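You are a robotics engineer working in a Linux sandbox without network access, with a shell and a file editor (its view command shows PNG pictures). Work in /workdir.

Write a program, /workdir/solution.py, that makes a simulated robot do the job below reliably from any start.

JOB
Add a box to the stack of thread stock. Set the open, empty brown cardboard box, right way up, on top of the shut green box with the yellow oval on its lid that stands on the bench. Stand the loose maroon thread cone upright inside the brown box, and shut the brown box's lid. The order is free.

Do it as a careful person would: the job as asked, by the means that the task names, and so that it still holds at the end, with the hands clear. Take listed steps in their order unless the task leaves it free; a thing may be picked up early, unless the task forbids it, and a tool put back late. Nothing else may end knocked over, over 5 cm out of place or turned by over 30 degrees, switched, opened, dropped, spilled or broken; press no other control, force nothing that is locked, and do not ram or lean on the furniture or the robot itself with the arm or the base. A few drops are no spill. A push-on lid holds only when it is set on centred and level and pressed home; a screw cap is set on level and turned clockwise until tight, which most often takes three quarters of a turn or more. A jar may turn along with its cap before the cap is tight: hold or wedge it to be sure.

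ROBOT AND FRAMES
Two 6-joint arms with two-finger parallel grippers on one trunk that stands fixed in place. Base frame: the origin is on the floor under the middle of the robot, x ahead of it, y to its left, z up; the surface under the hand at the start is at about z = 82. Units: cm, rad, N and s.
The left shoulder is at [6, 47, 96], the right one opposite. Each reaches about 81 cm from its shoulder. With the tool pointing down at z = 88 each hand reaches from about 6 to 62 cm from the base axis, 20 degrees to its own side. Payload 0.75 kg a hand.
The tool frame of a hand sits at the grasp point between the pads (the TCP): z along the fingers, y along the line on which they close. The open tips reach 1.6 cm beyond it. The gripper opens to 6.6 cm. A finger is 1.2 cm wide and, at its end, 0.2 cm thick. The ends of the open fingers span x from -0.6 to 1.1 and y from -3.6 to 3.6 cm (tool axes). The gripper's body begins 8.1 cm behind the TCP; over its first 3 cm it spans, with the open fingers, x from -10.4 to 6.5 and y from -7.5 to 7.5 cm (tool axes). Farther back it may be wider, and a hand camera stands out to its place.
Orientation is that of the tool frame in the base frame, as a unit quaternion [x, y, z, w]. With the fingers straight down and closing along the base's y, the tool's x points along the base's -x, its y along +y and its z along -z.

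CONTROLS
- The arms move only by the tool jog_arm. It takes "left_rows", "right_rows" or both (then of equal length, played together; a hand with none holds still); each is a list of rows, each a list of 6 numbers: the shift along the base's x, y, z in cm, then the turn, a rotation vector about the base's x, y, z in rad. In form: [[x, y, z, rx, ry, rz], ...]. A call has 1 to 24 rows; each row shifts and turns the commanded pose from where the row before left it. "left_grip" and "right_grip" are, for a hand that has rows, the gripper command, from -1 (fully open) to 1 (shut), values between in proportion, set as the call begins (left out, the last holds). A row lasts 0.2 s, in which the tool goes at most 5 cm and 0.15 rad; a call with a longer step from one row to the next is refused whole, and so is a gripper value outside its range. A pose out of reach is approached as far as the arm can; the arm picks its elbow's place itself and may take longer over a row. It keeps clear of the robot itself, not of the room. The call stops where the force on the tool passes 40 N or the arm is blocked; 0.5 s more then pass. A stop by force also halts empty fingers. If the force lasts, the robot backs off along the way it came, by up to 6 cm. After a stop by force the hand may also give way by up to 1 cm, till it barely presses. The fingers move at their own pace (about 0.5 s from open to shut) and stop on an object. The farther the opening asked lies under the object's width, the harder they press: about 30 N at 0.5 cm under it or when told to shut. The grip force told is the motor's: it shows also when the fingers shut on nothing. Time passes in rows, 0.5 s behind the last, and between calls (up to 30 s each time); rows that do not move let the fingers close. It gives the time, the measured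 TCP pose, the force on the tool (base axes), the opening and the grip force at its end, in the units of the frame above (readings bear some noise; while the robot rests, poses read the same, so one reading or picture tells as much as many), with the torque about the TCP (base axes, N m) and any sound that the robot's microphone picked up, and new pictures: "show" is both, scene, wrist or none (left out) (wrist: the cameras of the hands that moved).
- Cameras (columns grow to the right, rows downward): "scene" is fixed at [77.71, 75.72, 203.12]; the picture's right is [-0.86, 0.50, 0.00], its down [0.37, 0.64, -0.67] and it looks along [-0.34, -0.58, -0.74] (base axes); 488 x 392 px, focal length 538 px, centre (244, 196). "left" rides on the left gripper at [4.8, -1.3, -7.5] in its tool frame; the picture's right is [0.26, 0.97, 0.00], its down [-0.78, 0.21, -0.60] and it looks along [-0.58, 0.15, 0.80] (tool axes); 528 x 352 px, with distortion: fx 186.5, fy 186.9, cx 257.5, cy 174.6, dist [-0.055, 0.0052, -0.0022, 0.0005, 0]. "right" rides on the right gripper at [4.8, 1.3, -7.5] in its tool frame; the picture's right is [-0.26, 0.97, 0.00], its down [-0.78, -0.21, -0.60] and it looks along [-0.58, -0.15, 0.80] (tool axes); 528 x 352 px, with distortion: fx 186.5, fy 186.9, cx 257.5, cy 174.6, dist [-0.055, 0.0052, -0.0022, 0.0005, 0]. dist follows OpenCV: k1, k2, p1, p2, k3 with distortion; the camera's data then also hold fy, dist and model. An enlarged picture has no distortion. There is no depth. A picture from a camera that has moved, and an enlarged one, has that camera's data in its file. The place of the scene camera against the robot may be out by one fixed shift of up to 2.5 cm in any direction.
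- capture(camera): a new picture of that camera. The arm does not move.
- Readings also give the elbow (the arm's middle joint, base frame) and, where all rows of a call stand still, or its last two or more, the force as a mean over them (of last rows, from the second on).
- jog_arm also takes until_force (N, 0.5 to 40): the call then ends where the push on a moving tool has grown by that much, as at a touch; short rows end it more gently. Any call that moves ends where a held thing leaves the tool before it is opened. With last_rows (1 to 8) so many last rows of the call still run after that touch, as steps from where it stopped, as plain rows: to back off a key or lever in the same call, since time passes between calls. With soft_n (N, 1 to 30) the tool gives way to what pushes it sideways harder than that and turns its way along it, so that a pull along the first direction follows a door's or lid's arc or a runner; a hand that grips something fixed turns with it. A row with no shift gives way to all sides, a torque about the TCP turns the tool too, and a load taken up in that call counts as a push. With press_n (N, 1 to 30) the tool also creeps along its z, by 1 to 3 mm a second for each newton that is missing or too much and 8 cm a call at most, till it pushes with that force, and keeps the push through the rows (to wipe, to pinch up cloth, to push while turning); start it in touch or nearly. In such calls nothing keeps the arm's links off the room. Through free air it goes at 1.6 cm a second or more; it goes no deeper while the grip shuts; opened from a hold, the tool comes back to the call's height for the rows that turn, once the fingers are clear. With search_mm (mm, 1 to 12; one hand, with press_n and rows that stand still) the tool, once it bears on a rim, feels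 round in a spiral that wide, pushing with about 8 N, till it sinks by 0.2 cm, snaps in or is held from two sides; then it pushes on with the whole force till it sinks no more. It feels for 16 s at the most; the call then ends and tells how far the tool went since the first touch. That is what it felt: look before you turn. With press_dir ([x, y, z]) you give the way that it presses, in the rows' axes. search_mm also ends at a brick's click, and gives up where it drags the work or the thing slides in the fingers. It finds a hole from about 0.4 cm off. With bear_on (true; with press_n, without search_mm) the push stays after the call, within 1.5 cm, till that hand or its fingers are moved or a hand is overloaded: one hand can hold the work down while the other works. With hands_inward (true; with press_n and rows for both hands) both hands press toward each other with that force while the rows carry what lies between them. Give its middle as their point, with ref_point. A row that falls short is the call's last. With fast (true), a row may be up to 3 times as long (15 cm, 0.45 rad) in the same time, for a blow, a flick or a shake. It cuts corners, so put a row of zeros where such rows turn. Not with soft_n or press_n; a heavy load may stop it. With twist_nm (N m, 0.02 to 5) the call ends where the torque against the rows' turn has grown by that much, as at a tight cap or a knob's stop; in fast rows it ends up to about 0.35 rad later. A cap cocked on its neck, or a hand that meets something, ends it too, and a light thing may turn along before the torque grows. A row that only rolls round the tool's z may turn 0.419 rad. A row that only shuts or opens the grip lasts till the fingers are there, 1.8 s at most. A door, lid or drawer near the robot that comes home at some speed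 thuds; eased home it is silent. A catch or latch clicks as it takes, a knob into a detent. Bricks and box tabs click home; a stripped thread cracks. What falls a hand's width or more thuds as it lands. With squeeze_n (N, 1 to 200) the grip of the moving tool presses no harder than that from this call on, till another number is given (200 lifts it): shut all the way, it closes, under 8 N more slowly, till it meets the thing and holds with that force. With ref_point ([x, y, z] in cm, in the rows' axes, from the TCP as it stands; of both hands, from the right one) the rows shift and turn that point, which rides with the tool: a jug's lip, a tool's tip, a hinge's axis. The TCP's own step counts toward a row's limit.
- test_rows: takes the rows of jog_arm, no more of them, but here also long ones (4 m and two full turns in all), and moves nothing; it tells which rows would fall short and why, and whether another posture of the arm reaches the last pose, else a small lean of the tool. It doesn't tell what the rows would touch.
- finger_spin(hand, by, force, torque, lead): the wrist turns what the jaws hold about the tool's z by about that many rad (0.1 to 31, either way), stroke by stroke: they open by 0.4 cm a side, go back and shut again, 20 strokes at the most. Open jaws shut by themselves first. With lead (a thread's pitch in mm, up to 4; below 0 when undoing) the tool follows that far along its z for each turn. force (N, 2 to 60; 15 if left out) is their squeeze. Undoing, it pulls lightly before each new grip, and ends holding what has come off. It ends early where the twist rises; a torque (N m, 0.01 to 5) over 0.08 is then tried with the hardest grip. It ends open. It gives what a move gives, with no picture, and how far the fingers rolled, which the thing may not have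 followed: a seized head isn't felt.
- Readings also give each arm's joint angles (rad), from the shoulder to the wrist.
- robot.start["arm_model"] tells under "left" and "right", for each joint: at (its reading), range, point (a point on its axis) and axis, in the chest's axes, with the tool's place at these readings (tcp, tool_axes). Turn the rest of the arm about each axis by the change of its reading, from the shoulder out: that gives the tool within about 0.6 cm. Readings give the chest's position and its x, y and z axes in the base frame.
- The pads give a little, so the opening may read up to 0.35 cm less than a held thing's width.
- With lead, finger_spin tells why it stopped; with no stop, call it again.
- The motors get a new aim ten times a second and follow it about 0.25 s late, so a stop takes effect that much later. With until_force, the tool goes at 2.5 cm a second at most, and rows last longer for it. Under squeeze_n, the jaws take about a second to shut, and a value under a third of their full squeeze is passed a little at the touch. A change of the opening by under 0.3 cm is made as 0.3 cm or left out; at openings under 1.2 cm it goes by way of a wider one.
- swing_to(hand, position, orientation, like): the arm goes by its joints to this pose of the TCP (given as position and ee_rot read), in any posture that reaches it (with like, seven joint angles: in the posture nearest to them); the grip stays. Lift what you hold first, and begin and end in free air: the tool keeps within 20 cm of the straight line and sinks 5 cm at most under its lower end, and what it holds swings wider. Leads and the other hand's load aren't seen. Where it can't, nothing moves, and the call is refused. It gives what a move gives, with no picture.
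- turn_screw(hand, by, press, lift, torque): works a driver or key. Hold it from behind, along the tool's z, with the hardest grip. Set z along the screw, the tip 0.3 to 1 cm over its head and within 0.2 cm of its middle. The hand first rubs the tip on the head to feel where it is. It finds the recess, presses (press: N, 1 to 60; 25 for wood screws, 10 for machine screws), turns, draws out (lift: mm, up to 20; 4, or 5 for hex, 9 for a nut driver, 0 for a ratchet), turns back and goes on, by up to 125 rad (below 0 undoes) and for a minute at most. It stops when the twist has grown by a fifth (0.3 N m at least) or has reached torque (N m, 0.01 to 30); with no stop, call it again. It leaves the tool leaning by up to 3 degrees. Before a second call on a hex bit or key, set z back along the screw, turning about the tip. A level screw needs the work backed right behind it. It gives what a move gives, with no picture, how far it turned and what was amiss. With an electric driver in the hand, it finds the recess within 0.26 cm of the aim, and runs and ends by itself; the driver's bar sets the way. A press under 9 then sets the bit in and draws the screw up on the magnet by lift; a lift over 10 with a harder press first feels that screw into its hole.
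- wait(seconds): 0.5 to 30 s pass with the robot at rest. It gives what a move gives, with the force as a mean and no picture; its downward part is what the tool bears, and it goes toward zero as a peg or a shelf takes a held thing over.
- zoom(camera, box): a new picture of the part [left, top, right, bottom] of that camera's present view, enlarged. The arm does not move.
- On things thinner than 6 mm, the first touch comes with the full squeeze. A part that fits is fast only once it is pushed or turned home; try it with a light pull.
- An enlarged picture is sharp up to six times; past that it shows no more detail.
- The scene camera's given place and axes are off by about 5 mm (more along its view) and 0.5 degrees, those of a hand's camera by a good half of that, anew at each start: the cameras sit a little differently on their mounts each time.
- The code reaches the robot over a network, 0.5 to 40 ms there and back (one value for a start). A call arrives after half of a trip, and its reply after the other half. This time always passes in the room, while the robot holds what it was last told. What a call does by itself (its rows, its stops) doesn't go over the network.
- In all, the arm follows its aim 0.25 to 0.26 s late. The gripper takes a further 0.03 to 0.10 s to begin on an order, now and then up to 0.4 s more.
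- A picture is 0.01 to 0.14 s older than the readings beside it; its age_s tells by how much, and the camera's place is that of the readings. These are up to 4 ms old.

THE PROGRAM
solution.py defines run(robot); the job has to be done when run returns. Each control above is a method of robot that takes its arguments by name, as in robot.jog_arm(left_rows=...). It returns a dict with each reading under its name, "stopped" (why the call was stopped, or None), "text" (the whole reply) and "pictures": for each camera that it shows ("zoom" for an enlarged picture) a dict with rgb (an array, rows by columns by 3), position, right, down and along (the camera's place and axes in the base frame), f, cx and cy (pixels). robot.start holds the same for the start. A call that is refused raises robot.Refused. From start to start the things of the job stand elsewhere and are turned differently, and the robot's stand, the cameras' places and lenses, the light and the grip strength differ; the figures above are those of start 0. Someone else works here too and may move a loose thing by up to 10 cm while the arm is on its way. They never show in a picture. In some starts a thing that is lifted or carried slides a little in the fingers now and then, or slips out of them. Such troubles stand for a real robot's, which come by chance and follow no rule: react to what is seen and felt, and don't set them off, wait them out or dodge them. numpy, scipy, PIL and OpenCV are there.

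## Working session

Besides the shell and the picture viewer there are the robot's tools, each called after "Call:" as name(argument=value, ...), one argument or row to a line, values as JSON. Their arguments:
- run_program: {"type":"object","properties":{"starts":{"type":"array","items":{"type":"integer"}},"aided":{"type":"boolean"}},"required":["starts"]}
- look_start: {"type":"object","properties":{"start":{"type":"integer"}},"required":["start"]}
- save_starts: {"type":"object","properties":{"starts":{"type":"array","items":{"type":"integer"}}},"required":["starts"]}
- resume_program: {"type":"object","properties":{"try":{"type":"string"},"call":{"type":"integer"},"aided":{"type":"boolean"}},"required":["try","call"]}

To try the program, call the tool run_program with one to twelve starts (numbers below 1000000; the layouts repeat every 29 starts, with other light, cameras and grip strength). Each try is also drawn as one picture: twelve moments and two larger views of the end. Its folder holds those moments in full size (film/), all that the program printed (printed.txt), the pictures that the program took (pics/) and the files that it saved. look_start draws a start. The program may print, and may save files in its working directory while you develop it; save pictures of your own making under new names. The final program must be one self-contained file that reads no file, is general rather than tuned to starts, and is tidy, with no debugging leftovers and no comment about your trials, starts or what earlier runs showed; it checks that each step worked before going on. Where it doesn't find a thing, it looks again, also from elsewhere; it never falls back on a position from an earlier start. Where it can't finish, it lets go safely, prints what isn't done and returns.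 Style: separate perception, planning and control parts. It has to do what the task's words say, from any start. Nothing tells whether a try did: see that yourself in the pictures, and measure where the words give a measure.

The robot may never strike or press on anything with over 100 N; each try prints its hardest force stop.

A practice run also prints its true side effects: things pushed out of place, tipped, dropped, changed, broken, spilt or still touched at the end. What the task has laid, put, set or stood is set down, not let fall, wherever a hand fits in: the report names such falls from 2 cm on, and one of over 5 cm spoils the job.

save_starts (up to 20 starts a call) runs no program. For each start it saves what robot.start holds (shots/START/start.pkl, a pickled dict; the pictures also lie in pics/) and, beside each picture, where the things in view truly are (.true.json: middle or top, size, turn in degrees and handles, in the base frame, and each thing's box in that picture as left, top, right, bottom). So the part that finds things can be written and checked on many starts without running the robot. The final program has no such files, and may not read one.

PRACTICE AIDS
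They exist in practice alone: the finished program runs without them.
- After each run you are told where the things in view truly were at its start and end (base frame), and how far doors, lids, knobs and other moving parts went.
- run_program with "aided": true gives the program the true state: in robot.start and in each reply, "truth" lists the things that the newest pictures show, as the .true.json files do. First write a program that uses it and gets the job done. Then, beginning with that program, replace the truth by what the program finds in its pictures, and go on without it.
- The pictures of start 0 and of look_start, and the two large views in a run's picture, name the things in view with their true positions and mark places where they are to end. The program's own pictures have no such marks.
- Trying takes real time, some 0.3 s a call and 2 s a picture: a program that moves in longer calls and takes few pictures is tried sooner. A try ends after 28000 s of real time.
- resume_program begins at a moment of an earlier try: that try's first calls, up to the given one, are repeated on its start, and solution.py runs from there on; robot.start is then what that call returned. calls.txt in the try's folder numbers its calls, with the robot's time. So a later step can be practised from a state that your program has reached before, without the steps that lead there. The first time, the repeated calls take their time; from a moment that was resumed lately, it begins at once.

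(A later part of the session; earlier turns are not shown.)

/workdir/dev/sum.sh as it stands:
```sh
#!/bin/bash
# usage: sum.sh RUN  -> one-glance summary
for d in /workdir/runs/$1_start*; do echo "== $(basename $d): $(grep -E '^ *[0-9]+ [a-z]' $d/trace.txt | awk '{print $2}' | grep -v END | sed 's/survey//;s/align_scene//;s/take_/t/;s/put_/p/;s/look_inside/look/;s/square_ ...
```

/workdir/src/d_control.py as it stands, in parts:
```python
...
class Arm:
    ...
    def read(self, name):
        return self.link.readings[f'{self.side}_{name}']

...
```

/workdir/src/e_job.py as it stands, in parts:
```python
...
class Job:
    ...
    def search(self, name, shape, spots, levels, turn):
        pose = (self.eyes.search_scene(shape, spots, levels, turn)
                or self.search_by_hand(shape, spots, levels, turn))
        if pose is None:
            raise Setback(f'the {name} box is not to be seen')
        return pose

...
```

Call:
run_program(
  starts=[51,52,53,54,55,56,57,58,59,60,61,62],
  aided=true,
)

```text
start 51: the program ran to its end; ended at 240 s after 207 calls; force stops 0; side effects: none; picture: runs/024_start51/film.png
truly, at the start (base frame, cm): old empty box middle [51.2, -23.2, 86.8], turned -105.0 degrees; top of the Tajuleem box of red thread top [40.0, 0.0, 93.8], turned -90.0 degrees; thread cone middle [44.5, 13.2, 86.4], turned 162.0 degrees; heap box top [51.2, -23.2, 82.3], turned -105.0 degrees; lid middle [53.4, -15.3, 98.0], turned to 110.0 degrees (shut 0.0, open 130.0); lid middle [40.0, -0.6, 93.6], turned to -0.0 degrees (shut 0.0, open 130.0); Tajuleem box of red thread middle [40.0, 0.0, 87.7], turned -90.0 degrees; thread cone middle [59.0, 22.0, 87.4], turned 20.0 degrees
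truly, at the end (base frame, cm): old empty box middle [41.4, 0.5, 98.6], turned -90.0 degrees; top of the Tajuleem box of red thread top [40.0, 0.1, 93.8], turned -90.0 degrees; thread cone middle [39.3, -1.2, 98.5], turned 153.0 degrees; heap box top [41.4, 0.5, 94.1], turned -90.0 degrees; lid middle [41.4, 0.0, 103.6], turned to -0.0 degrees (shut 0.0, open 130.0); index card middle [50.5, 48.5, 82.1], turned -90.0 degrees; rubber stamp middle [51.0, 33.0, 85.9], turned -90.0 degrees; nail brush middle [52.0, 64.0, 83.7], turned -90.0 degrees; fresh shade label middle [59.5, 48.5, 82.2], turned -90.0 degrees; label backing card middle [59.5, 48.5, 82.1], turned -180.0 degrees; stationery drawer middle [39.6, -48.0, 70.2], slid to 0.0 (shut 0.0, open 32.0); shop scale tare button middle [64.6, 56.0, 88.4], slid to -0.0 (shut 0.0, open 0.2); thread cone middle [74.0, -46.6, 113.8], turned -90.0 degrees; spent cardboard core middle [51.0, 75.0, 87.4], turned 180.0 degrees; thread cone middle [74.0, -51.4, 113.8], turned -53.0 degrees
truly, parts that move: lid turns from 0 (shut) to 130 (open) degrees: 110 at the start, 110 to 110 on the way, 110 at the end; lid turns from 0 (shut) to 130 (open) degrees: -0 at the start, -0 to -0 on the way, -0 at the end; shop scale tare button slides from 0 (shut) to 2 (open) mm: -0 at the start, -0 to -0 on the way, -0 at the end; supplies drawer slides from 0 (shut) to 320 (open) mm: 0 at the start, 0 to 0 on the way, 0 at the end; lid turns from 0 (shut) to 130 (open) degrees: 110 at the start, -0 to 110.8 on the way, -0 at the end; stationery drawer slides from 0 (shut) to 320 (open) mm: 0 at the start, 0 to 0 on the way, 0 at the end; sample drawer slides from 0 (shut) to 320 (open) mm: 0 at the start, 0 to 0 on the way, 0 at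 the end; lid turns from 0 (shut) to 130 (open) degrees: 110.3 at the start, 110.3 to 110.3 on the way, 110.3 at the end
Done.

start 52: the program ran to its end; ended at 305 s after 258 calls; force stops 0; side effects: none; picture: runs/024_start52/film.png
truly, at the start (base frame, cm): old empty box middle [55.9, -29.6, 86.8], turned 127.0 degrees; top of the Tajuleem box of red thread top [50.0, 0.0, 93.8], turned -90.0 degrees; thread cone middle [56.4, 20.2, 86.4], turned 10.0 degrees; heap box top [55.9, -29.6, 82.3], turned 127.0 degrees; lid middle [60.8, -36.2, 98.0], turned to 110.0 degrees (shut 0.0, open 130.0); index card middle [60.5, 48.5, 82.1], turned -90.0 degrees; rubber stamp middle [61.0, 33.0, 85.9], turned -90.0 degrees; nail brush middle [62.0, 64.0, 83.7], turned -90.0 degrees; fresh shade label middle [69.5, 48.5, 82.2], turned -90.0 degrees; label backing card middle [69.5, 48.5, 82.1], turned 180.0 degrees; shop scale tare button middle [74.7, 56.0, 88.4], slid to -0.0 (shut 0.0, open 0.2); supplies drawer middle [49.7, 50.0, 70.2], slid to 0.0 (shut 0.0, open 32.0)
truly, at the end (base frame, cm): old empty box middle [50.6, 1.5, 98.6], turned -93.0 degrees; top of the Tajuleem box of red thread top [50.0, 0.1, 93.8], turned -90.0 degrees; thread cone middle [48.8, -0.6, 98.5], turned -14.0 degrees; heap box top [50.6, 1.5, 94.1], turned -93.0 degrees; lid middle [50.6, 0.9, 103.6], turned to -0.0 degrees (shut 0.0, open 130.0)
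truly, parts that move: lid turns from 0 (shut) to 130 (open) degrees: 110 at the start, -0 to 112 on the way, -0 at the end; shop scale tare button slides from 0 (shut) to 2 (open) mm: -0 at the start, -0 to -0 on the way, -0 at the end; supplies drawer slides from 0 (shut) to 320 (open) mm: 0 at the start, 0 to 0 on the way, 0 at the end; lid turns from 0 (shut) to 130 (open) degrees: 110 at the start, 110 to 110 on the way, 110 at the end; lid turns from 0 (shut) to 130 (open) degrees: -0 at the start, -0 to -0 on the way, -0 at the end; sample drawer slides from 0 (shut) to 320 (open) mm: 0 at the start, 0 to 0 on the way, 0 at the end; stationery drawer slides from 0 (shut) to 320 (open) mm: 0 at the start, 0 to 0 on the way, 0 at the end; lid turns from 0 (shut) to 130 (open) degrees: 110 at the start, 110 to 110 on the way, 110 at the end
Done.

start 53: the program ran to its end; ended at 261 s after 215 calls; force stops 0; side effects: none; picture: runs/024_start53/film.png
truly, at the start (base frame, cm): old empty box middle [62.7, -22.1, 86.8], turned -107.0 degrees; top of the Tajuleem box of red thread top [50.0, 10.0, 93.8], turned -90.0 degrees; thread cone middle [41.3, 34.1, 86.4], turned 21.0 degrees; heap box top [62.7, -22.1, 82.3], turned -107.0 degrees; lid middle [65.1, -14.3, 98.0], turned to 110.0 degrees (shut 0.0, open 130.0); thread cone middle [40.0, 12.7, 87.7], turned -90.0 degrees; lid middle [50.0, 9.4, 93.6], turned to -0.0 degrees (shut 0.0, open 130.0); Tajuleem box of red thread middle [50.0, 10.0, 87.7], turned -90.0 degrees
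truly, at the end (base frame, cm): old empty box middle [49.0, 10.2, 98.6], turned -92.0 degrees; thread cone middle [45.9, 9.9, 98.5], turned -19.0 degrees; lid middle [49.0, 9.7, 103.6], turned to -0.0 degrees (shut 0.0, open 130.0); rubber stamp middle [61.0, 43.0, 85.9], turned -90.0 degrees; index card middle [60.5, 58.5, 82.1], turned -90.0 degrees
truly, parts that move: lid turns from 0 (shut) to 130 (open) degrees: 110 at the start, 110 to 110 on the way, 110 at the end; lid turns from 0 (shut) to 130 (open) degrees: -0 at the start, -0 to -0 on the way, -0 at the end; lid turns from 0 (shut) to 130 (open) degrees: 110 at the start, -0 to 111.4 on the way, -0 at the end; sample drawer slides from 0 (shut) to 320 (open) mm: 0 at the start, 0 to 0 on the way, 0 at the end; supplies drawer slides from 0 (shut) to 320 (open) mm: 0 at the start, 0 to 0 on the way, 0 at the end; stationery drawer slides from 0 (shut) to 320 (open) mm: 0 at the start, 0 to 0 on the way, 0 at the end; lid turns from 0 (shut) to 130 (open) degrees: 110 at the start, 110 to 110 on the way, 110 at the end; lid turns from 0 (shut) to 130 (open) degrees: 110 at the start, 110 to 110 on the way, 110 at the end
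Done.

start 54: the program ran to its end; ended at 274 s after 243 calls; force stops 0; side effects: none; picture: runs/024_start54/film.png
truly, at the start (base frame, cm): old empty box middle [51.6, -27.7, 86.8], turned 161.0 degrees; top of the Tajuleem box of red thread top [40.0, 5.0, 93.8], turned -90.0 degrees; thread cone middle [39.0, 34.3, 86.4], turned 23.0 degrees; heap box top [51.6, -27.7, 82.3], turned 161.0 degrees; lid middle [59.3, -30.3, 98.0], turned to 110.0 degrees (shut 0.0, open 130.0); lid middle [40.0, 4.4, 93.6], turned to -0.0 degrees (shut 0.0, open 130.0); Tajuleem box of red thread middle [40.0, 5.0, 87.7], turned -90.0 degrees; sample drawer middle [39.6, 6.0, 70.2], slid to 0.0 (shut 0.0, open 32.0)
truly, at the end (base frame, cm): old empty box middle [41.0, 5.5, 98.6], turned -88.0 degrees; thread cone middle [37.6, 3.9, 98.5], turned -17.0 degrees; lid middle [41.1, 5.0, 103.6], turned to -0.0 degrees (shut 0.0, open 130.0); thread cone middle [59.0, 27.0, 87.4], turned 20.0 degrees; thread cone middle [74.0, -46.4, 113.8], turned -53.0 degrees; thread cone middle [74.0, -41.6, 113.8], turned -90.0 degrees; stationery drawer middle [39.6, -43.0, 70.2], slid to 0.0 (shut 0.0, open 32.0)
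truly, parts that move: lid turns from 0 (shut) to 130 (open) degrees: 110 at the start, 110 to 110 on the way, 110 at the end; lid turns from 0 (shut) to 130 (open) degrees: -0 at the start, -0 to -0 on the way, -0 at the end; sample drawer slides from 0 (shut) to 320 (open) mm: 0 at the start, 0 to 0 on the way, 0 at the end; supplies drawer slides from 0 (shut) to 320 (open) mm: 0 at the start, 0 to 0 on the way, 0 at the end; shop scale tare button slides from 0 (shut) to 2 (open) mm: -0 at the start, -0 to -0 on the way, -0 at the end; lid turns from 0 (shut) to 130 (open) degrees: 110 at the start, -0 to 110.6 on the way, -0 at the end; stationery drawer slides from 0 (shut) to 320 (open) mm: 0 at the start, 0 to 0 on the way, 0 at the end; lid turns from 0 (shut) to 130 (open) degrees: 110 at the start, 110 to 110 on the way, 110 at the end
Done.

start 55: the program ran to its end; ended at 250 s after 214 calls; force stops 0; side effects: none; picture: runs/024_start55/film.png
truly, at the start (base frame, cm): old empty box middle [56.8, -23.1, 86.8], turned -129.0 degrees; top of the Tajuleem box of red thread top [50.0, 0.0, 93.8], turned -90.0 degrees; thread cone middle [35.9, 17.3, 86.4], turned -84.0 degrees; heap box top [56.8, -23.1, 82.3], turned -129.0 degrees; lid middle [61.9, -16.8, 98.0], turned to 110.0 degrees (shut 0.0, open 130.0); thread cone middle [40.0, -2.4, 87.7], turned -53.0 degrees; lid middle [50.0, -0.6, 93.6], turned to -0.0 degrees (shut 0.0, open 130.0); thread cone middle [40.0, 2.7, 87.7], turned -90.0 degrees; Tajuleem box of red thread middle [50.0, 0.0, 87.7], turned -90.0 degrees
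truly, at the end (base frame, cm): old empty box middle [49.8, 0.7, 98.6], turned -89.0 degrees; top of the Tajuleem box of red thread top [50.0, 0.1, 93.8], turned -90.0 degrees; thread cone middle [48.6, -0.9, 98.5], turned -92.0 degrees; heap box top [49.8, 0.7, 94.1], turned -89.0 degrees; lid middle [49.8, 0.2, 103.6], turned to -0.0 degrees (shut 0.0, open 130.0); index card middle [60.5, 48.5, 82.1], turned -90.0 degrees; rubber stamp middle [61.0, 33.0, 85.9], turned -90.0 degrees
truly, parts that move: lid turns from 0 (shut) to 130 (open) degrees: 110 at the start, 110 to 110 on the way, 110 at the end; lid turns from 0 (shut) to 130 (open) degrees: -0 at the start, -0 to -0 on the way, -0 at the end; lid turns from 0 (shut) to 130 (open) degrees: 110 at the start, -0 to 119.4 on the way, -0 at the end; sample drawer slides from 0 (shut) to 320 (open) mm: 0 at the start, 0 to 0 on the way, 0 at the end; shop scale tare button slides from 0 (shut) to 2 (open) mm: -0 at the start, -0 to -0 on the way, -0 at the end; lid turns from 0 (shut) to 130 (open) degrees: 110 at the start, 110 to 110 on the way, 110 at the end; lid turns from 0 (shut) to 130 (open) degrees: 110 at the start, 110 to 110 on the way, 110 at the end; lid turns from 0 (shut) to 130 (open) degrees: 110 at the start, 110 to 110 on the way, 110 at the end
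Done.

start 56: the program ran to its end; ended at 301 s after 266 calls; force stops 0; side effects: none; picture: runs/024_start56/film.png
truly, at the start (base frame, cm): old empty box middle [59.4, -22.3, 86.8], turned -172.0 degrees; top of the Tajuleem box of red thread top [45.0, 5.0, 93.8], turned -90.0 degrees; thread cone middle [53.0, 20.7, 86.4], turned -4.0 degrees; lid middle [67.5, -21.1, 98.0], turned to 110.0 degrees (shut 0.0, open 130.0); lid middle [45.0, 4.4, 93.6], turned to -0.0 degrees (shut 0.0, open 130.0); rubber stamp middle [56.0, 38.0, 85.9], turned -90.0 degrees; Tajuleem box of red thread middle [45.0, 5.0, 87.7], turned -90.0 degrees; index card middle [55.5, 53.5, 82.1], turned -90.0 degrees
truly, at the end (base frame, cm): old empty box middle [46.2, 5.6, 98.6], turned -90.0 degrees; thread cone middle [44.3, 4.1, 98.5], turned -29.0 degrees; lid middle [46.2, 5.1, 103.6], turned to -0.0 degrees (shut 0.0, open 130.0); index card middle [55.5, 53.5, 82.1], turned -90.0 degrees; rubber stamp middle [56.0, 38.0, 85.9], turned -90.0 degrees; nail brush middle [57.0, 69.0, 83.7], turned -90.0 degrees; stationery drawer middle [44.6, -43.0, 70.2], slid to 0.0 (shut 0.0, open 32.0)
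truly, parts that move: lid turns from 0 (shut) to 130 (open) degrees: 110 at the start, 110 to 110 on the way, 110 at the end; lid turns from 0 (shut) to 130 (open) degrees: -0 at the start, -0 to -0 on the way, -0 at the end; supplies drawer slides from 0 (shut) to 320 (open) mm: 0 at the start, 0 to 0 on the way, 0 at the end; lid turns from 0 (shut) to 130 (open) degrees: 110 at the start, -0 to 110.3 on the way, -0 at the end; stationery drawer slides from 0 (shut) to 320 (open) mm: 0 at the start, 0 to 0 on the way, 0 at the end; sample drawer slides from 0 (shut) to 320 (open) mm: 0 at the start, 0 to 0 on the way, 0 at the end; lid turns from 0 (shut) to 130 (open) degrees: -0 at the start, -0 to -0 on the way, -0 at the end; shop scale tare button slides from 0 (shut) to 2 (open) mm: -0 at the start, -0 to -0 on the way, -0 at the end
Done.

start 57: the program ran to its end; ended at 290 s after 236 calls; force stops 0; side effects: none; picture: runs/024_start57/film.png
truly, at the start (base frame, cm): old empty box middle [49.8, -17.8, 86.8], turned 151.0 degrees; top of the Tajuleem box of red thread top [45.0, 5.0, 93.8], turned -90.0 degrees; thread cone middle [32.1, 15.2, 86.4], turned 15.0 degrees; heap box top [49.8, -17.8, 82.3], turned 151.0 degrees; lid middle [56.9, -21.8, 98.0], turned to 110.0 degrees (shut 0.0, open 130.0); lid middle [45.0, 4.4, 93.6], turned to -0.0 degrees (shut 0.0, open 130.0); Tajuleem box of red thread middle [45.0, 5.0, 87.7], turned -90.0 degrees; rubber stamp middle [56.0, 38.0, 85.9], turned -90.0 degrees; index card middle [55.5, 53.5, 82.1], turned -90.0 degrees
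truly, at the end (base frame, cm): old empty box middle [44.8, 5.1, 98.6], turned -91.0 degrees; thread cone middle [41.7, 4.3, 98.5], turned 18.0 degrees; lid middle [44.8, 4.6, 103.6], turned to -0.0 degrees (shut 0.0, open 130.0); index card middle [55.5, 53.5, 82.1], turned -90.0 degrees; nail brush middle [57.0, 69.0, 83.7], turned -90.0 degrees; stationery drawer middle [44.6, -43.0, 70.2], slid to 0.0 (shut 0.0, open 32.0)
truly, parts that move: lid turns from 0 (shut) to 130 (open) degrees: 110 at the start, 110 to 110 on the way, 110 at the end; lid turns from 0 (shut) to 130 (open) degrees: -0 at the start, -0 to -0 on the way, -0 at the end; supplies drawer slides from 0 (shut) to 320 (open) mm: 0 at the start, 0 to 0 on the way, 0 at the end; lid turns from 0 (shut) to 130 (open) degrees: 110 at the start, -0 to 111.8 on the way, -0 at the end; stationery drawer slides from 0 (shut) to 320 (open) mm: 0 at the start, 0 to 0 on the way, 0 at the end; sample drawer slides from 0 (shut) to 320 (open) mm: 0 at the start, 0 to 0 on the way, 0 at the end; lid turns from 0 (shut) to 130 (open) degrees: 110.3 at the start, 110.3 to 110.3 on the way, 110.3 at the end; lid turns from 0 (shut) to 130 (open) degrees: 110.3 at the start, 110.3 to 110.3 on the way, 110.3 at the end
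Done.

start 58: the program ran to its end; ended at 245 s after 204 calls; force stops 0; side effects: none; picture: runs/024_start58/film.png
truly, at the start (base frame, cm): old empty box middle [48.6, -29.2, 86.8], turned 114.0 degrees; top of the Tajuleem box of red thread top [45.0, 5.0, 93.8], turned -90.0 degrees; thread cone middle [37.8, 23.2, 86.4], turned 59.0 degrees; heap box top [48.6, -29.2, 82.3], turned 114.0 degrees; lid middle [52.0, -36.6, 98.0], turned to 110.0 degrees (shut 0.0, open 130.0); rubber stamp middle [56.0, 38.0, 85.9], turned -90.0 degrees; index card middle [55.5, 53.5, 82.1], turned -90.0 degrees; fresh shade label middle [64.5, 53.5, 82.2], turned -90.0 degrees; label backing card middle [64.5, 53.5, 82.1], turned -180.0 degrees; nail brush middle [57.0, 69.0, 83.7], turned -90.0 degrees; thread cone middle [64.0, 27.0, 87.4], turned 20.0 degrees; shop scale tare button middle [69.6, 61.0, 88.4], slid to -0.0 (shut 0.0, open 0.2); ink pad middle [71.0, 41.0, 82.8], turned -90.0 degrees; lid middle [45.0, 4.4, 93.6], turned to -0.0 degrees (shut 0.0, open 130.0)
truly, at the end (base frame, cm): old empty box middle [45.1, 5.4, 98.6], turned -90.0 degrees; thread cone middle [43.0, 3.9, 98.5], turned 45.0 degrees; lid middle [45.1, 4.9, 103.6], turned to -0.0 degrees (shut 0.0, open 130.0); rubber stamp middle [56.0, 38.0, 85.9], turned -90.0 degrees; index card middle [55.5, 53.5, 82.1], turned -90.0 degrees; stationery drawer middle [44.6, -43.0, 70.2], slid to 0.0 (shut 0.0, open 32.0); nail brush middle [57.0, 69.0, 83.7], turned -90.0 degrees
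truly, parts that move: lid turns from 0 (shut) to 130 (open) degrees: 110 at the start, 110 to 110 on the way, 110 at the end; shop scale tare button slides from 0 (shut) to 2 (open) mm: -0 at the start, -0 to -0 on the way, -0 at the end; lid turns from 0 (shut) to 130 (open) degrees: -0 at the start, -0 to -0 on the way, -0 at the end; lid turns from 0 (shut) to 130 (open) degrees: 110 at the start, -0 to 110.2 on the way, -0 at the end; stationery drawer slides from 0 (shut) to 320 (open) mm: 0 at the start, 0 to 0 on the way, 0 at the end; sample drawer slides from 0 (shut) to 320 (open) mm: 0 at the start, 0 to 0 on the way, 0 at the end; supplies drawer slides from 0 (shut) to 320 (open) mm: 0 at the start, 0 to 0 on the way, 0 at the end; lid turns from 0 (shut) to 130 (open) degrees: 110 at the start, 110 to 110 on the way, 110 at the end
Done.

start 59: the program ran to its end; ended at 342 s after 307 calls; force stops 0; side effects: none; picture: runs/024_start59/film.png
truly, at the start (base frame, cm): old empty box middle [55.4, -17.3, 86.8], turned 142.0 degrees; top of the Tajuleem box of red thread top [50.0, 10.0, 93.8], turned -90.0 degrees; thread cone middle [50.9, 40.8, 86.4], turned 99.0 degrees; heap box top [55.4, -17.3, 82.3], turned 142.0 degrees; lid middle [61.8, -22.4, 98.0], turned to 110.0 degrees (shut 0.0, open 130.0); thread cone middle [40.0, 12.6, 87.7], turned -90.0 degrees; lid middle [50.0, 9.4, 93.6], turned to -0.0 degrees (shut 0.0, open 130.0); Tajuleem box of red thread middle [50.0, 10.0, 87.7], turned -90.0 degrees
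truly, at the end (base frame, cm): old empty box middle [50.4, 10.0, 98.6], turned -91.0 degrees; thread cone middle [48.3, 8.4, 98.5], turned 70.0 degrees; lid middle [50.4, 9.5, 103.6], turned to -0.0 degrees (shut 0.0, open 130.0); rubber stamp middle [61.0, 43.0, 85.9], turned -90.0 degrees
truly, parts that move: lid turns from 0 (shut) to 130 (open) degrees: 110 at the start, 110 to 110 on the way, 110 at the end; lid turns from 0 (shut) to 130 (open) degrees: -0 at the start, -0 to -0 on the way, -0 at the end; lid turns from 0 (shut) to 130 (open) degrees: 110 at the start, -0 to 110.4 on the way, -0 at the end; sample drawer slides from 0 (shut) to 320 (open) mm: 0 at the start, 0 to 0 on the way, 0 at the end; supplies drawer slides from 0 (shut) to 320 (open) mm: 0 at the start, 0 to 0 on the way, 0 at the end; lid turns from 0 (shut) to 130 (open) degrees: 110 at the start, 110 to 110 on the way, 110 at the end; lid turns from 0 (shut) to 130 (open) degrees: 110.1 at the start, 110.1 to 110.1 on the way, 110.1 at the end; lid turns from 0 (shut) to 130 (open) degrees: 110.1 at the start, 110.1 to 110.1 on the way, 110.1 at the end
Done.

start 60: the program ran to its end; ended at 282 s after 241 calls; force stops 0; side effects: none; picture: runs/024_start60/film.png
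truly, at the start (base frame, cm): old empty box middle [61.5, -27.1, 86.8], turned 127.0 degrees; top of the Tajuleem box of red thread top [50.0, 5.0, 93.8], turned -90.0 degrees; thread cone middle [41.3, 20.1, 86.4], turned 101.0 degrees; heap box top [61.5, -27.1, 82.3], turned 127.0 degrees; lid middle [66.4, -33.7, 98.0], turned to 110.0 degrees (shut 0.0, open 130.0); thread cone middle [40.0, 2.5, 87.7], turned -53.0 degrees; lid middle [50.0, 4.4, 93.6], turned to -0.0 degrees (shut 0.0, open 130.0); rubber stamp middle [61.0, 38.0, 85.9], turned -90.0 degrees
truly, at the end (base frame, cm): old empty box middle [49.9, 5.7, 98.6], turned -91.0 degrees; thread cone middle [48.1, 4.1, 98.5], turned 105.0 degrees; lid middle [49.9, 5.1, 103.6], turned to -0.0 degrees (shut 0.0, open 130.0); index card middle [60.5, 53.5, 82.1], turned -90.0 degrees
truly, parts that move: lid turns from 0 (shut) to 130 (open) degrees: 110 at the start, 110 to 110 on the way, 110 at the end; lid turns from 0 (shut) to 130 (open) degrees: -0 at the start, -0 to -0 on the way, -0 at the end; lid turns from 0 (shut) to 130 (open) degrees: 110 at the start, -0 to 111.1 on the way, -0 at the end; sample drawer slides from 0 (shut) to 320 (open) mm: 0 at the start, 0 to 0 on the way, 0 at the end; stationery drawer slides from 0 (shut) to 320 (open) mm: 0 at the start, 0 to 0 on the way, 0 at the end; lid turns from 0 (shut) to 130 (open) degrees: 110.3 at the start, 110.3 to 110.3 on the way, 110.3 at the end; lid turns from 0 (shut) to 130 (open) degrees: 110.3 at the start, 110.3 to 110.3 on the way, 110.3 at the end; lid turns from 0 (shut) to 130 (open) degrees: 110.3 at the start, 110.3 to 110.3 on the way, 110.3 at the end
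Done.

start 61: the program ran to its end; ended at 338 s after 280 calls; force stops 0; side effects: none; picture: runs/024_start61/film.png
truly, at the start (base frame, cm): old empty box middle [60.0, -13.1, 86.8], turned -130.0 degrees; top of the Tajuleem box of red thread top [45.0, 15.0, 93.8], turned -90.0 degrees; thread cone middle [46.7, 25.8, 86.4], turned 41.0 degrees; lid middle [65.2, -6.8, 98.0], turned to 110.0 degrees (shut 0.0, open 130.0); lid middle [45.0, 14.4, 93.6], turned to -0.0 degrees (shut 0.0, open 130.0); Tajuleem box of red thread middle [45.0, 15.0, 87.7], turned -90.0 degrees
truly, at the end (base frame, cm): old empty box middle [45.4, 15.2, 98.6], turned -89.0 degrees; thread cone middle [45.1, 14.4, 98.5], turned 76.0 degrees; lid middle [45.4, 14.7, 103.6], turned to -0.0 degrees (shut 0.0, open 130.0); rubber stamp middle [56.0, 48.0, 85.9], turned -90.0 degrees; lid middle [45.1, 14.5, 93.6], turned to -0.0 degrees (shut 0.0, open 130.0); thread cone middle [64.0, 37.0, 87.4], turned 20.0 degrees; Tajuleem box of red thread middle [45.1, 15.0, 87.7], turned -90.0 degrees
truly, parts that move: lid turns from 0 (shut) to 130 (open) degrees: 110 at the start, 110 to 110 on the way, 110 at the end; lid turns from 0 (shut) to 130 (open) degrees: -0 at the start, -0 to -0 on the way, -0 at the end; sample drawer slides from 0 (shut) to 320 (open) mm: 0 at the start, 0 to 0 on the way, 0 at the end; stationery drawer slides from 0 (shut) to 320 (open) mm: 0 at the start, 0 to 0 on the way, 0 at the end; lid turns from 0 (shut) to 130 (open) degrees: 110 at the start, 110 to 110 on the way, 110 at the end; lid turns from 0 (shut) to 130 (open) degrees: 110 at the start, 110 to 110 on the way, 110 at the end; lid turns from 0 (shut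) to 130 (open) degrees: 110.4 at the start, 110.4 to 110.4 on the way, 110.4 at the end; lid turns from 0 (shut) to 130 (open) degrees: 110.7 at the start, 110.7 to 110.7 on the way, 110.7 at the end
Setback: the fingers missed the wall of the box
Done.

start 62: the program ran to its end; ended at 258 s after 214 calls; force stops 0; side effects: none; picture: runs/024_start62/film.png
truly, at the start (base frame, cm): old empty box middle [50.0, -22.9, 86.8], turned 173.0 degrees; top of the Tajuleem box of red thread top [45.0, 5.0, 93.8], turned -90.0 degrees; thread cone middle [47.0, 18.6, 86.4], turned 129.0 degrees; heap box top [50.0, -22.9, 82.3], turned 173.0 degrees; lid middle [58.1, -23.9, 98.0], turned to 110.0 degrees (shut 0.0, open 130.0); lid middle [45.0, 4.4, 93.6], turned to -0.0 degrees (shut 0.0, open 130.0); Tajuleem box of red thread middle [45.0, 5.0, 87.7], turned -90.0 degrees
truly, at the end (base frame, cm): old empty box middle [45.0, 5.2, 98.6], turned -89.0 degrees; thread cone middle [43.1, 3.9, 98.5], turned 123.0 degrees; lid middle [45.0, 4.7, 103.6], turned to -0.0 degrees (shut 0.0, open 130.0); rubber stamp middle [56.0, 38.0, 85.9], turned -90.0 degrees; index card middle [55.5, 53.5, 82.1], turned -90.0 degrees; nail brush middle [57.0, 69.0, 83.7], turned -90.0 degrees
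truly, parts that move: lid turns from 0 (shut) to 130 (open) degrees: 110 at the start, 110 to 110 on the way, 110 at the end; lid turns from 0 (shut) to 130 (open) degrees: -0 at the start, -0 to -0 on the way, -0 at the end; lid turns from 0 (shut) to 130 (open) degrees: 110 at the start, -0 to 110.6 on the way, -0 at the end; stationery drawer slides from 0 (shut) to 320 (open) mm: 0 at the start, 0 to 0 on the way, 0 at the end; sample drawer slides from 0 (shut) to 320 (open) mm: 0 at the start, 0 to 0 on the way, 0 at the end; lid turns from 0 (shut) to 130 (open) degrees: 110 at the start, 110 to 110 on the way, 110 at the end; lid turns from 0 (shut) to 130 (open) degrees: 110 at the start, 110 to 110 on the way, 110 at the end; lid turns from 0 (shut) to 130 (open) degrees: 110 at the start, 110 to 110 on the way, 110 at the end
Done.
```

```bash
cd /workdir; bash dev/sum.sh 024; python dev/marg.py 024; sed -n '/take_box/,/put_cone/p' runs/024_start61/trace.txt | cut -c1-170
```

```text
== 024_start51:   tcone tbox pbox pcone look lid sq 
207 END B/G[-0.4  1.4 -0. ] y0 t0 C/B[ 1.7 -2.1 -0.1] t0 L-0 maxtilt 0 cpu 19
== 024_start52:   tcone tbox pbox tbox pbox pcone look lid sq 
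258 END B/G[-1.4  0.6 -0. ] y-3 t0 C/B[ 2.2 -1.7 -0.1] t0 L-0 maxtilt 0 cpu 30
== 024_start53:   tcone tbox pbox pcone look lid sq 
187   SOUND ['heard: thud']
215 END B/G[-0.1 -1.  -0. ] y-2 t0 C/B[ 0.4 -3.1 -0.1] t0 L-0 maxtilt 0 cpu 31
== 024_start54:   tcone stand_cone tcone tbox pbox pcone look lid sq 
243 END B/G[-0.4  1.  -0. ] y2 t0 C/B[ 1.5 -3.5 -0.1] t0 L-0 maxtilt 0 cpu 21
== 024_start55:   tcone tbox pbox pcone look lid sq 
176   SOUND ['heard: thud']
214 END B/G[-0.6 -0.2 -0. ] y1 t0 C/B[ 1.6 -1.2 -0.1] t0 L-0 maxtilt 0 cpu 22
== 024_start56:   tcone stand_cone tcone tbox pbox pcone look lid sq 
266 END B/G[-0.5  1.1 -0. ] y0 t0 C/B[ 1.5 -1.9 -0.1] t0 L-0 maxtilt 0 cpu 26
== 024_start57:   tcone tbox pbox tbox pbox pcone look lid sq 
236 END B/G[-0.1 -0.2 -0. ] y-1 t0 C/B[ 0.9 -3.1 -0.1] t0 L-0 maxtilt 0 cpu 35
== 024_start58:   tcone tbox pbox pcone look lid sq 
204 END B/G[-0.4  0.1 -0. ] y0 t0 C/B[ 1.5 -2.1 -0.1] t0 L-0 maxtilt 0 cpu 25
== 024_start59:   tcone stand_cone tcone tbox pbox tbox pbox pcone look lid sq 
307 END B/G[ 0.   0.4 -0. ] y-1 t0 C/B[ 1.6 -2.1 -0.1] t0 L-0 maxtilt 0 cpu 35
== 024_start60:   tcone tbox pbox tbox pbox pcone look lid sq 
241 END B/G[-0.7 -0.1 -0. ] y-1 t0 C/B[ 1.6 -1.8 -0.1] t0 L-0 maxtilt 0 cpu 28
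== 024_start61:   tcone tbox pbox tbox pbox recover tbox pbox pcone look lid sq 
116 SETBACK the fingers missed the wall of the box
280 END B/G[-0.2  0.3 -0. ] y1 t0 C/B[ 0.8 -0.3 -0.1] t0 L-0 maxtilt 0 cpu 31
== 024_start62:   tcone tbox pbox pcone look lid sq 
214 END B/G[-0.1  0.  -0. ] y1 t0 C/B[ 1.3 -1.9 -0.1] t0 L-0 maxtilt 0 cpu 21
024_start51 
024_start52 f33Bw0.37/115@put_cone f34Bw0.39/86@put_cone f35Bw0.40/71@put_cone
024_start53 boxrel t6 tilt7@put_box f31Bw0.35/125@put_cone W3.50 f32Bw0.41/109@put_cone f33Bw0.40/95@put_cone
024_start54 F33@167
024_start55 f25Bw0.39/105@put_cone f26Bw0.34/70@put_cone f27Bw0.34/64@put_cone
024_start56 
024_start57 W3.64 f33Bw0.35/106@put_cone f35Bw0.38/81@put_cone
024_start58 tilt7@put_box
024_start59 W3.44 f46Bw0.40/91@put_cone F34@230
024_start60 W3.65
024_start61 boxrel t6
024_start62 f28Bw0.39/88@put_cone
 34 take_box B/G[ 28.1  15.  -11.8] y-40 t0 C/B[-31.6 -49.5   4.1] t2 L110 maxtilt 0
 35   grip right -1.00 -> 6.61 | B/G[ 28.1  15.  -11.8] y-40 t0 C/B[-31.6 -49.5   4.1] t2 L110 => B/G[ 28.1  15.  -11.8] y-40 t0 C/B[-31.6 -49.6   4.1] t2 L110
 37   fit14 B wrist 0.68/183 s2 t2.6 d[-0.7  0.5  0.2] err[0.2 0.3 0.2] y-3 t*0 
 37       -> right err [0.2 0.3 0.2] y0 skew [-2.6  0.   3.3]
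 41   fit15 B wrist 0.55/109 s1 t1.0 d[-0.1 -0.1  0.1] err[0.1 0.2 0.3] y0 t*0 
 41       -> right err [0.2 0.  0.4] y0 skew [-3.2 -0.7  3.1]
 42   grip right -0.27 -> 4.2
 49   grip right 1.00 -> 0.2 | B/G[ 28.1  15.  -11.8] y-40 t0 C/B[-31.5 -49.7   3.8] t2 L110 => B/G[ 28.3  15.2 -11.8] y-40 t0 C/B[-31.6 -50.    3.8] t2 L110
 49 put_box B/G[ 28.3  15.2 -11.8] y-40 t0 C/B[-31.6 -50.    3.8] t2 L110 maxtilt 0
 70   set_down True at 0.1 stretch 42.2 lean 36
 72   grip right -0.27 -> 4.2
 76   creep drift 3.1 [0.3 0.3 3. ]
 79   check_cone tip [-0.  -0.2  4.7] W3.78 lean 8
 80   fit16 G scene 0.75/224 s0 t0.1 d[ 0. -0.  0.] err[0.6 0.1 0. ] y0 t*0 
 81   fit17 B scene 0.57/184 s1 t0.0 d[ 0.6  0.2 -0. ] err[0.7 0.2 0. ] y-1 t*0 
 81   refresh lid 110 off [23.5  0.7  0. ] yaw 10
 81 take_box B/G[ 23.6   0.7 -11.8] y11 t0 C/B[-51.3   6.3   3.7] t3 L111 maxtilt 5
 82   grip right -1.00 -> 6.61
 84   fit18 B wrist 0.72/177 s0 t1.3 d[-0.3 -0.4 -0.3] err[ 0.4 -0.1 -0.2] y-1 t*0 
 84       -> right err [0.4 0.2 0. ] y-1 skew [-1.8 -0.9  3.1]
 88   fit19 B wrist 0.73/106 s2 t2.7 d[-0.3 -0.9 -0.5] err[ 0.3 -0.4 -0.5] y-1 t*0 
 88       -> right err [ 0.5 -0.  -0. ] y-1 skew [ 0.4 -2.3  3.1]
 89   grip right -0.27 -> 4.2
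 97   grip right 1.00 -> 0.2 | B/G[ 23.6   0.7 -11.8] y11 t0 C/B[-51.3   6.3   3.6] t3 L111 => B/G[ 23.5   1.  -11.7] y10 t0 C/B[-51.4   5.1   3.5] t3 L111
 97 put_box B/G[ 23.5   1.  -11.7] y10 t0 C/B[-51.4   5.1   3.5] t3 L111 maxtilt 0
105   fit20 B scene 0.62/154 s1 t4.0 d[ 0.4  0.4 -0.3] err[0.4 0.5 0.5] y-0 t*2 
105   fit21 G scene 0.72/164 s0 t0.2 d[ 0.  -0.2  0. ] err[ 0.6 -0.   0. ] y1 t*0 
112   set_down True at 5.2 stretch 58.2 lean 53
114   grip right -0.27 -> 4.2 | B/G[ 2.4 -3.2  4.2] y1 t6 C/B[-30.4   0.8 -12.4] t3 L111 => B/G[ 3.  -3.2 -0. ] y1 t0 C/B[-31.    0.8  -8.2] t3 L115
115   fit22 B scene 0.54/194 s1 t0.2 d[ 0.2  0.1 -0. ] err[0.5 1.2 0. ] y-2 t*0 
115   fit23 G scene 0.72/160 s0 t0.2 d[0.  0.1 0. ] err[0.6 0.1 0. ] y1 t*0 
116   grip right 1.00 -> 0.0
116 SETBACK the fingers missed the wall of the box
116 recover B/G[ 3.  -3.2 -0. ] y1 t0 C/B[-31.    0.8  -8.2] t3 L115 maxtilt 6
117   grip right -0.27 -> 4.17
123   check_cone tip [-0.  -0.2  4.7] W3.78 lean 8
124   fit24 G scene 0.73/159 s0 t0.1 d[ 0.   0.1 -0. ] err[ 0.6  0.2 -0. ] y0 t*0 
125   fit25 B scene 0.60/211 s1 t0.4 d[ 0.  -0.3 -0. ] err[0.5 0.9 0. ] y-2 t*0 
125   refresh lid 110 off [ 2.2 -3.3 11.8] yaw -1
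125 take_box B/G[ 3.  -3.2 -0. ] y1 t0 C/B[-31.    0.8  -8.2] t3 L115 maxtilt 0
126   grip right -1.00 -> 6.58
128   fit26 B wrist 0.62/148 s1 t0.5 d[-0.3  0.5  0.6] err[0.2 1.3 0.7] y-1 t*0 
128       -> right err [0.4 1.  0.5] y-1 skew [-0.1 -2.2  2.3]
130   fit27 B wrist 0.72/107 s2 t0.8 d[-0.1 -0.5 -0.1] err[0.3 0.4 0.4] y-1 t*0 
130       -> right err [0.3 0.3 0.4] y-1 skew [-0.9 -2.5  2.4]
131   grip right -0.27 -> 4.17
139   grip right 1.00 -> 0.2 | B/G[ 3.  -3.2 -0. ] y1 t0 C/B[-31.    0.8  -8.2] t3 L115 => B/G[ 3.1 -2.8 -0. ] y1 t0 C/B[-31.1   0.4  -8.2] t3 L115
139 put_box B/G[ 3.1 -2.8 -0. ] y1 t0 C/B[-31.1   0.4  -8.2] t3 L115 maxtilt 0
143   fit28 B scene 0.68/186 s1 t2.1 d[ 0.5 -0.2 -0.3] err[0.4 0.5 0.3] y-0 t*0 
143   fit29 G scene 0.72/168 s0 t0.1 d[-0.  0.  0.] err[0.6 0.2 0. ] y0 t*0 
152   set_down True at 0.3 stretch 56.6 lean 58
154   grip right -0.27 -> 4.2 | B/G[ 0.4 -2.3  0.2] y1 t1 C/B[-28.4  -0.1  -8.4] t3 L115 => B/G[ 0.4 -2.2 -0. ] y1 t0 C/B[-28.4  -0.2  -8.2] t3 L115
155   fit30 B scene 0.68/195 s3 t0.9 d[ 0.1  0.  -0. ] err[0.6 0.7 0. ] y-1 t*0 
155   fit31 G scene 0.71/150 s0 t0.0 d[-0. -0. -0.] err[ 0.6  0.1 -0. ] y0 t*0 
163   check_cone tip [-0.  -0.2  4.7] W3.78 lean 8
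164   fit32 G scene 0.72/150 s0 t0.0 d[-0. -0.  0.] err[0.6 0.1 0. ] y0 t*0 
165   fit33 B scene 0.66/214 s3 t0.8 d[-0. -0. -0.] err[0.5 0.6 0. ] y-1 t*0 
165   refresh lid 110 off [-0.1 -2.3 11.8] yaw -0
165 put_cone B/G[ 0.4 -2.2 -0. ] y1 t0 C/B[-28.4  -0.2  -8.2] t3 L115 maxtilt 3
```

```bash
cd /workdir; awk '$1>=96 && $1<=116' runs/024_start61/jogs.txt | cut -c1-170; grep -n "loading" runs/024_start61/trace.txt; grep -h "set_down" runs/02[134]_start*/trace.txt | awk '{print $3,$5,$7,$9}' | sort -k2 -n | awk '{a[NR]=$0} END{for(i=1;i<=6;i++)print a[i]; print "..."; for(i=NR-14;i<=NR;i++)print a[i]}'
```

```text
96 116s right 1 [36.1 -8.3 90.2] [0.9 1.6 5.1] 4.2  B/G[ 23.6   0.7 -11.8] y11 t0 C/B[-51.3   6.3   3.6] t3 L111
97 116s right 1 [36.1 -8.4 90.1] [1.3 0.8 5.8] 0.2  B/G[ 23.5   1.  -11.7] y10 t0 C/B[-51.4   5.1   3.5] t3 L111
98 117s right 2 [36.  -8.6 90.7] [-1.4  1.4 -7.9] 0.2  B/G[ 23.8   0.8 -11.4] y11 t2 C/B[-51.6   6.3   3.2] t3 L111
99 118s right 1 [36.1 -8.4 92.3] [-0.2  1.2 -9.4] 0.2  B/G[ 23.7   0.9 -10. ] y10 t2 C/B[-51.6   5.2   1.8] t3 L111
100 120s right 9 [ 34.8 -10.3 106.3] [  0.7   3.3 -10.1] 0.2  B/G[25.7 -0.4  3.6] y10 t2 C/B[-53.3   6.9 -11.8] t3 L111
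101 124s right 18 [ 33.4  16.2 107.5] [-13.6 -24.4  -7.8] 0.2  B/G[ 1.3 -1.6  4.8] y-1 t2 C/B[-29.3  -1.8 -13. ] t3 L111
102 125s right 1 [ 33.   16.4 105.3] [ 9.6 16.3  5.1] 0.2  B/G[ 1.2 -2.1  2.4] y0 t3 C/B[-29.2  -0.8 -10.6] t3 L111
103 126s right 1 [ 32.9  16.4 105.1] [15.  25.4  4.3] 0.2  B/G[ 1.1 -2.2  2.2] y0 t3 C/B[-29.1  -0.7 -10.4] t3 L111
104 127s right 1 [ 32.7  16.2 106.2] [12.3 20.8  0.1] 0.2  B/G[ 1.2 -2.3  3.4] y0 t2 C/B[-29.2  -0.6 -11.6] t3 L111
106 128s right 3 [ 31.9  15.2 106.2] [ 6.   8.9 -6.6] 0.2  B/G[ 2.3 -3.   3.7] y1 t6 C/B[-30.3   0.6 -11.9] t3 L111
107 129s right 1 [ 31.8  15.2 106.7] [-0.8 -1.6 -8.5] 0.2  B/G[ 2.3 -3.1  4.2] y1 t6 C/B[-30.3   0.7 -12.4] t3 L111
108 129s right 1 [ 31.8  15.2 106.8] [ 5.7  8.3 -0.1] 0.2  B/G[ 2.3 -3.1  4.3] y1 t6 C/B[-30.3   0.7 -12.5] t3 L111
109 130s right 1 [ 31.9  15.3 106.9] [ 1.4  0.5 -3. ] 0.2  B/G[ 2.2 -3.   4.4] y1 t5 C/B[-30.2   0.6 -12.6] t3 L111
110 131s right 1 [ 31.9  15.5 107. ] [ 8.  13.9  4.9] 0.2  B/G[ 2.  -3.   4.6] y1 t5 C/B[-30.    0.6 -12.8] t3 L111
111 132s right 1 [ 31.9  15.5 107. ] [-3.4 -7.1 -0.3] 0.2  B/G[ 1.9 -2.9  4.6] y1 t5 C/B[-29.9   0.5 -12.8] t3 L111
112 132s right 1 [ 32.   15.7 107.2] [1.7 2.9 4.5] 0.2  B/G[ 1.8 -2.8  4.8] y1 t4 C/B[-29.8   0.4 -13. ] t3 L111
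113 134s right 4 [ 31.7  15.1 106.8] [ 1.3  3.3 -8.9] 0.2  B/G[ 2.4 -3.2  4.2] y1 t6 C/B[-30.4   0.8 -12.4] t3 L111
114 134s right 1 [ 31.7  15.1 107.3] [14.6 25.   5. ] 4.2  B/G[ 3.  -3.2 -0. ] y1 t0 C/B[-31.    0.8  -8.2] t3 L115
116 136s right 1 [ 31.8  15.  107.5] [-0.4 -0.4 -7.7] 0.0  B/G[ 3.  -3.2 -0. ] y1 t0 C/B[-31.    0.8  -8.2] t3 L115
10:  9   loading ((0.0, -2.3), 10)
True -1.5 49.1 41
True -1.5 49.9 41
True -1.5 56.2 44
True -0.9 54.9 10
True -0.8 54.9 17
True -0.8 55.0 18
...
True 1.6 52.4 50
True 1.9 48.4 6
True 2.2 50.4 52
True 2.2 50.4 52
True 2.5 51.2 49
True 2.5 51.5 44
True 2.7 50.6 1
True 2.9 54.7 51
True 3.2 50.8 53
True 3.4 44.8 5
True 3.5 47.5 6
True 3.6 45.3 5
True 3.7 48.6 6
True 3.9 41.7 26
True 5.2 58.2 53
```

```bash
cd /workdir; python - <<'E'
import glob,re,numpy as np
for f in sorted(glob.glob('/workdir/runs/02[134]_start*/trace.txt')):
    T=open(f).read().splitlines(); ph=''
    for k,l in enumerate(T):
        m=re.match(r' *(\d+) ([a-zA-Z_]+) .*maxtilt (\d+)',l)
        if m: ph=m[2]
        m=re.search(r'set_down (\w+) at (\S+) stretch (\S+) lean (\S+)',l)
        if m and (float(m[2])>1.4 or m[1]=='False' or float(m[3])>56):
            print(f.split('/')[3],ph,m.groups(),T[k+1][:150])
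E
```

```text
021_start11 put_box ('True', '1.5', '47.6', '6')  62   grip right -0.27 -> 4.2 | B/G[ 23.8   0.6 -10.1] y-70 t1 C/B[-14.9 -49.7   3.6] t5 L114 => B/G[ 23.9   0.9 -11.8] y-71 t0 C/B[-13.8 -50.1   5.3]
021_start21 put_box ('True', '3.5', '47.5', '6')  59   grip right -0.27 -> 4.19 | B/G[27.9  0.3 -7.5] y-91 t2 C/B[  3.6 -57.    0.8] t2 L110 => B/G[ 27.8   0.9 -11.8] y-90 t0 C/B[  3.2 -57.    5.1] t
021_start21 put_box ('True', '3.2', '50.8', '53') 102   grip right -0.27 -> 4.19 | B/G[ 0.5 -6.7  2.9] y1 t1 C/B[-29.6   5.   -9.3] t2 L112 => B/G[ 0.4 -6.8 -0. ] y1 t0 C/B[-29.5   5.1  -6.4] t2 L112
023_start103 put_box ('True', '-1.5', '56.2', '44')  82   grip right -0.27 -> 4.2 | B/G[ 1.6 -4.   0.8] y3 t8 C/B[-30.4   2.9  -8.7] t1 L110 => B/G[ 2.  -3.8 -0. ] y5 t0 C/B[-30.7   3.8  -7.9] t1 L110
023_start40 put_box ('True', '3.7', '48.6', '6')  58   grip right -0.27 -> 4.21 | B/G[22.9  0.4 -7.5] y-70 t1 C/B[-14.8 -49.5   1.2] t6 L110 => B/G[ 22.5   0.8 -11.8] y-69 t0 C/B[-15.2 -49.    5.5] t
023_start40 put_box ('True', '2.9', '54.7', '51')  99   grip right -0.27 -> 4.21 | B/G[ 0.1 -2.5  2.6] y0 t1 C/B[-28.8  -0.1  -9. ] t6 L111 => B/G[ 0.  -2.6 -0. ] y1 t0 C/B[-28.7   0.5  -6.5] t6 L112
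023_start42 put_box ('True', '1.9', '48.4', '6')  60   grip right -0.27 -> 4.19 | B/G[23.1  0.9 -9.4] y-69 t5 C/B[-15.  -51.6   0.6] t2 L111 => B/G[ 23.1   1.  -11.8] y-68 t0 C/B[-15.8 -51.3   3. ] t
023_start43 put_box ('True', '2.5', '51.5', '44')  64   grip right -0.27 -> 4.21 | B/G[ 1.1 -2.7  1.4] y0 t0 C/B[-29.2  -0.8  -8.7] t3 L109 => B/G[ 1.1 -2.7 -0. ] y0 t0 C/B[-29.2  -0.8  -7.3] t3 L110
023_start44 put_box ('True', '2.2', '50.4', '52')  70   grip right -0.27 -> 4.19 | B/G[ 0.1 -6.7  1.4] y0 t0 C/B[-29.    2.4  -9.7] t3 L110 => B/G[ 0.1 -6.7 -0. ] y0 t0 C/B[-29.    2.4  -8.3] t3 L111
023_start50 put_box ('True', '2.7', '50.6', '1')  65   grip right -0.27 -> 4.19 | B/G[23.6 -0.4 -8.7] y-11 t2 C/B[-50.6 -12.8   2.2] t0 L110 => B/G[ 24.2  -0.3 -11.8] y-13 t0 C/B[-50.7 -14.8   5.3] t
023_start50 put_box ('True', '2.2', '50.4', '52') 108   grip right -0.27 -> 4.19 | B/G[ 0.  -6.1  2.3] y0 t3 C/B[-28.5   2.9  -8.5] t1 L115 => B/G[-0.2 -6.1 -0. ] y0 t0 C/B[-28.3   2.9  -6.2] t1 L115
024_start52 put_box ('True', '3.6', '45.3', '5')  62   grip right -0.27 -> 4.19 | B/G[25.3 -1.1 -7.8] y-68 t0 C/B[-17.2 -50.    0.8] t3 L110 => B/G[ 25.3  -1.1 -11.8] y-68 t0 C/B[-17.2 -50.    4.8] t
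024_start56 put_box ('True', '2.5', '51.2', '49') 127   grip right -0.27 -> 4.22 | B/G[ 0.7 -2.5  1.8] y-3 t3 C/B[-29.2  -1.  -10.6] t1 L110 => B/G[ 0.7 -2.7 -0. ] y-4 t0 C/B[-29.2  -1.3  -8.7] t1 L11
024_start57 put_box ('True', '3.4', '44.8', '5')  61   grip right -0.27 -> 4.22 | B/G[24.3 -0.3 -8.8] y-70 t1 C/B[-14.9 -50.3   0.1] t2 L110 => B/G[ 24.   -0.4 -11.8] y-70 t0 C/B[-14.8 -50.1   3.1] t
024_start59 put_box ('True', '-0.0', '56.6', '54') 178   grip right -0.27 -> 4.2 | B/G[ 0.3 -2.3  0.1] y1 t1 C/B[-28.4  -0.7  -8.6] t1 L110 => B/G[ 0.3 -2.3 -0. ] y1 t0 C/B[-28.4  -0.7  -8.5] t1 L110
024_start60 put_box ('True', '3.9', '41.7', '26')  60   grip right -0.27 -> 4.22 | B/G[29.2 -0.3 -8.3] y-108 t0 C/B[ 20.4 -53.2   0.1] t1 L110 => B/G[ 29.8   0.4 -11.8] y-107 t0 C/B[ 20.3 -53.9   3.6]
024_start60 put_box ('True', '1.6', '52.4', '50') 104   grip right -0.27 -> 4.22 | B/G[ 0.9 -2.6  0.5] y0 t1 C/B[-28.6  -0.7  -8.9] t1 L110 => B/G[ 0.9 -2.7 -0. ] y0 t0 C/B[-28.6  -0.6  -8.4] t1 L111
024_start61 put_box ('True', '5.2', '58.2', '53') 114   grip right -0.27 -> 4.2 | B/G[ 2.4 -3.2  4.2] y1 t6 C/B[-30.4   0.8 -12.4] t3 L111 => B/G[ 3.  -3.2 -0. ] y1 t0 C/B[-31.    0.8  -8.2] t3 L115
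024_start61 put_box ('True', '0.3', '56.6', '58') 154   grip right -0.27 -> 4.2 | B/G[ 0.4 -2.3  0.2] y1 t1 C/B[-28.4  -0.1  -8.4] t3 L115 => B/G[ 0.4 -2.2 -0. ] y1 t0 C/B[-28.4  -0.2  -8.2] t3 L115
```

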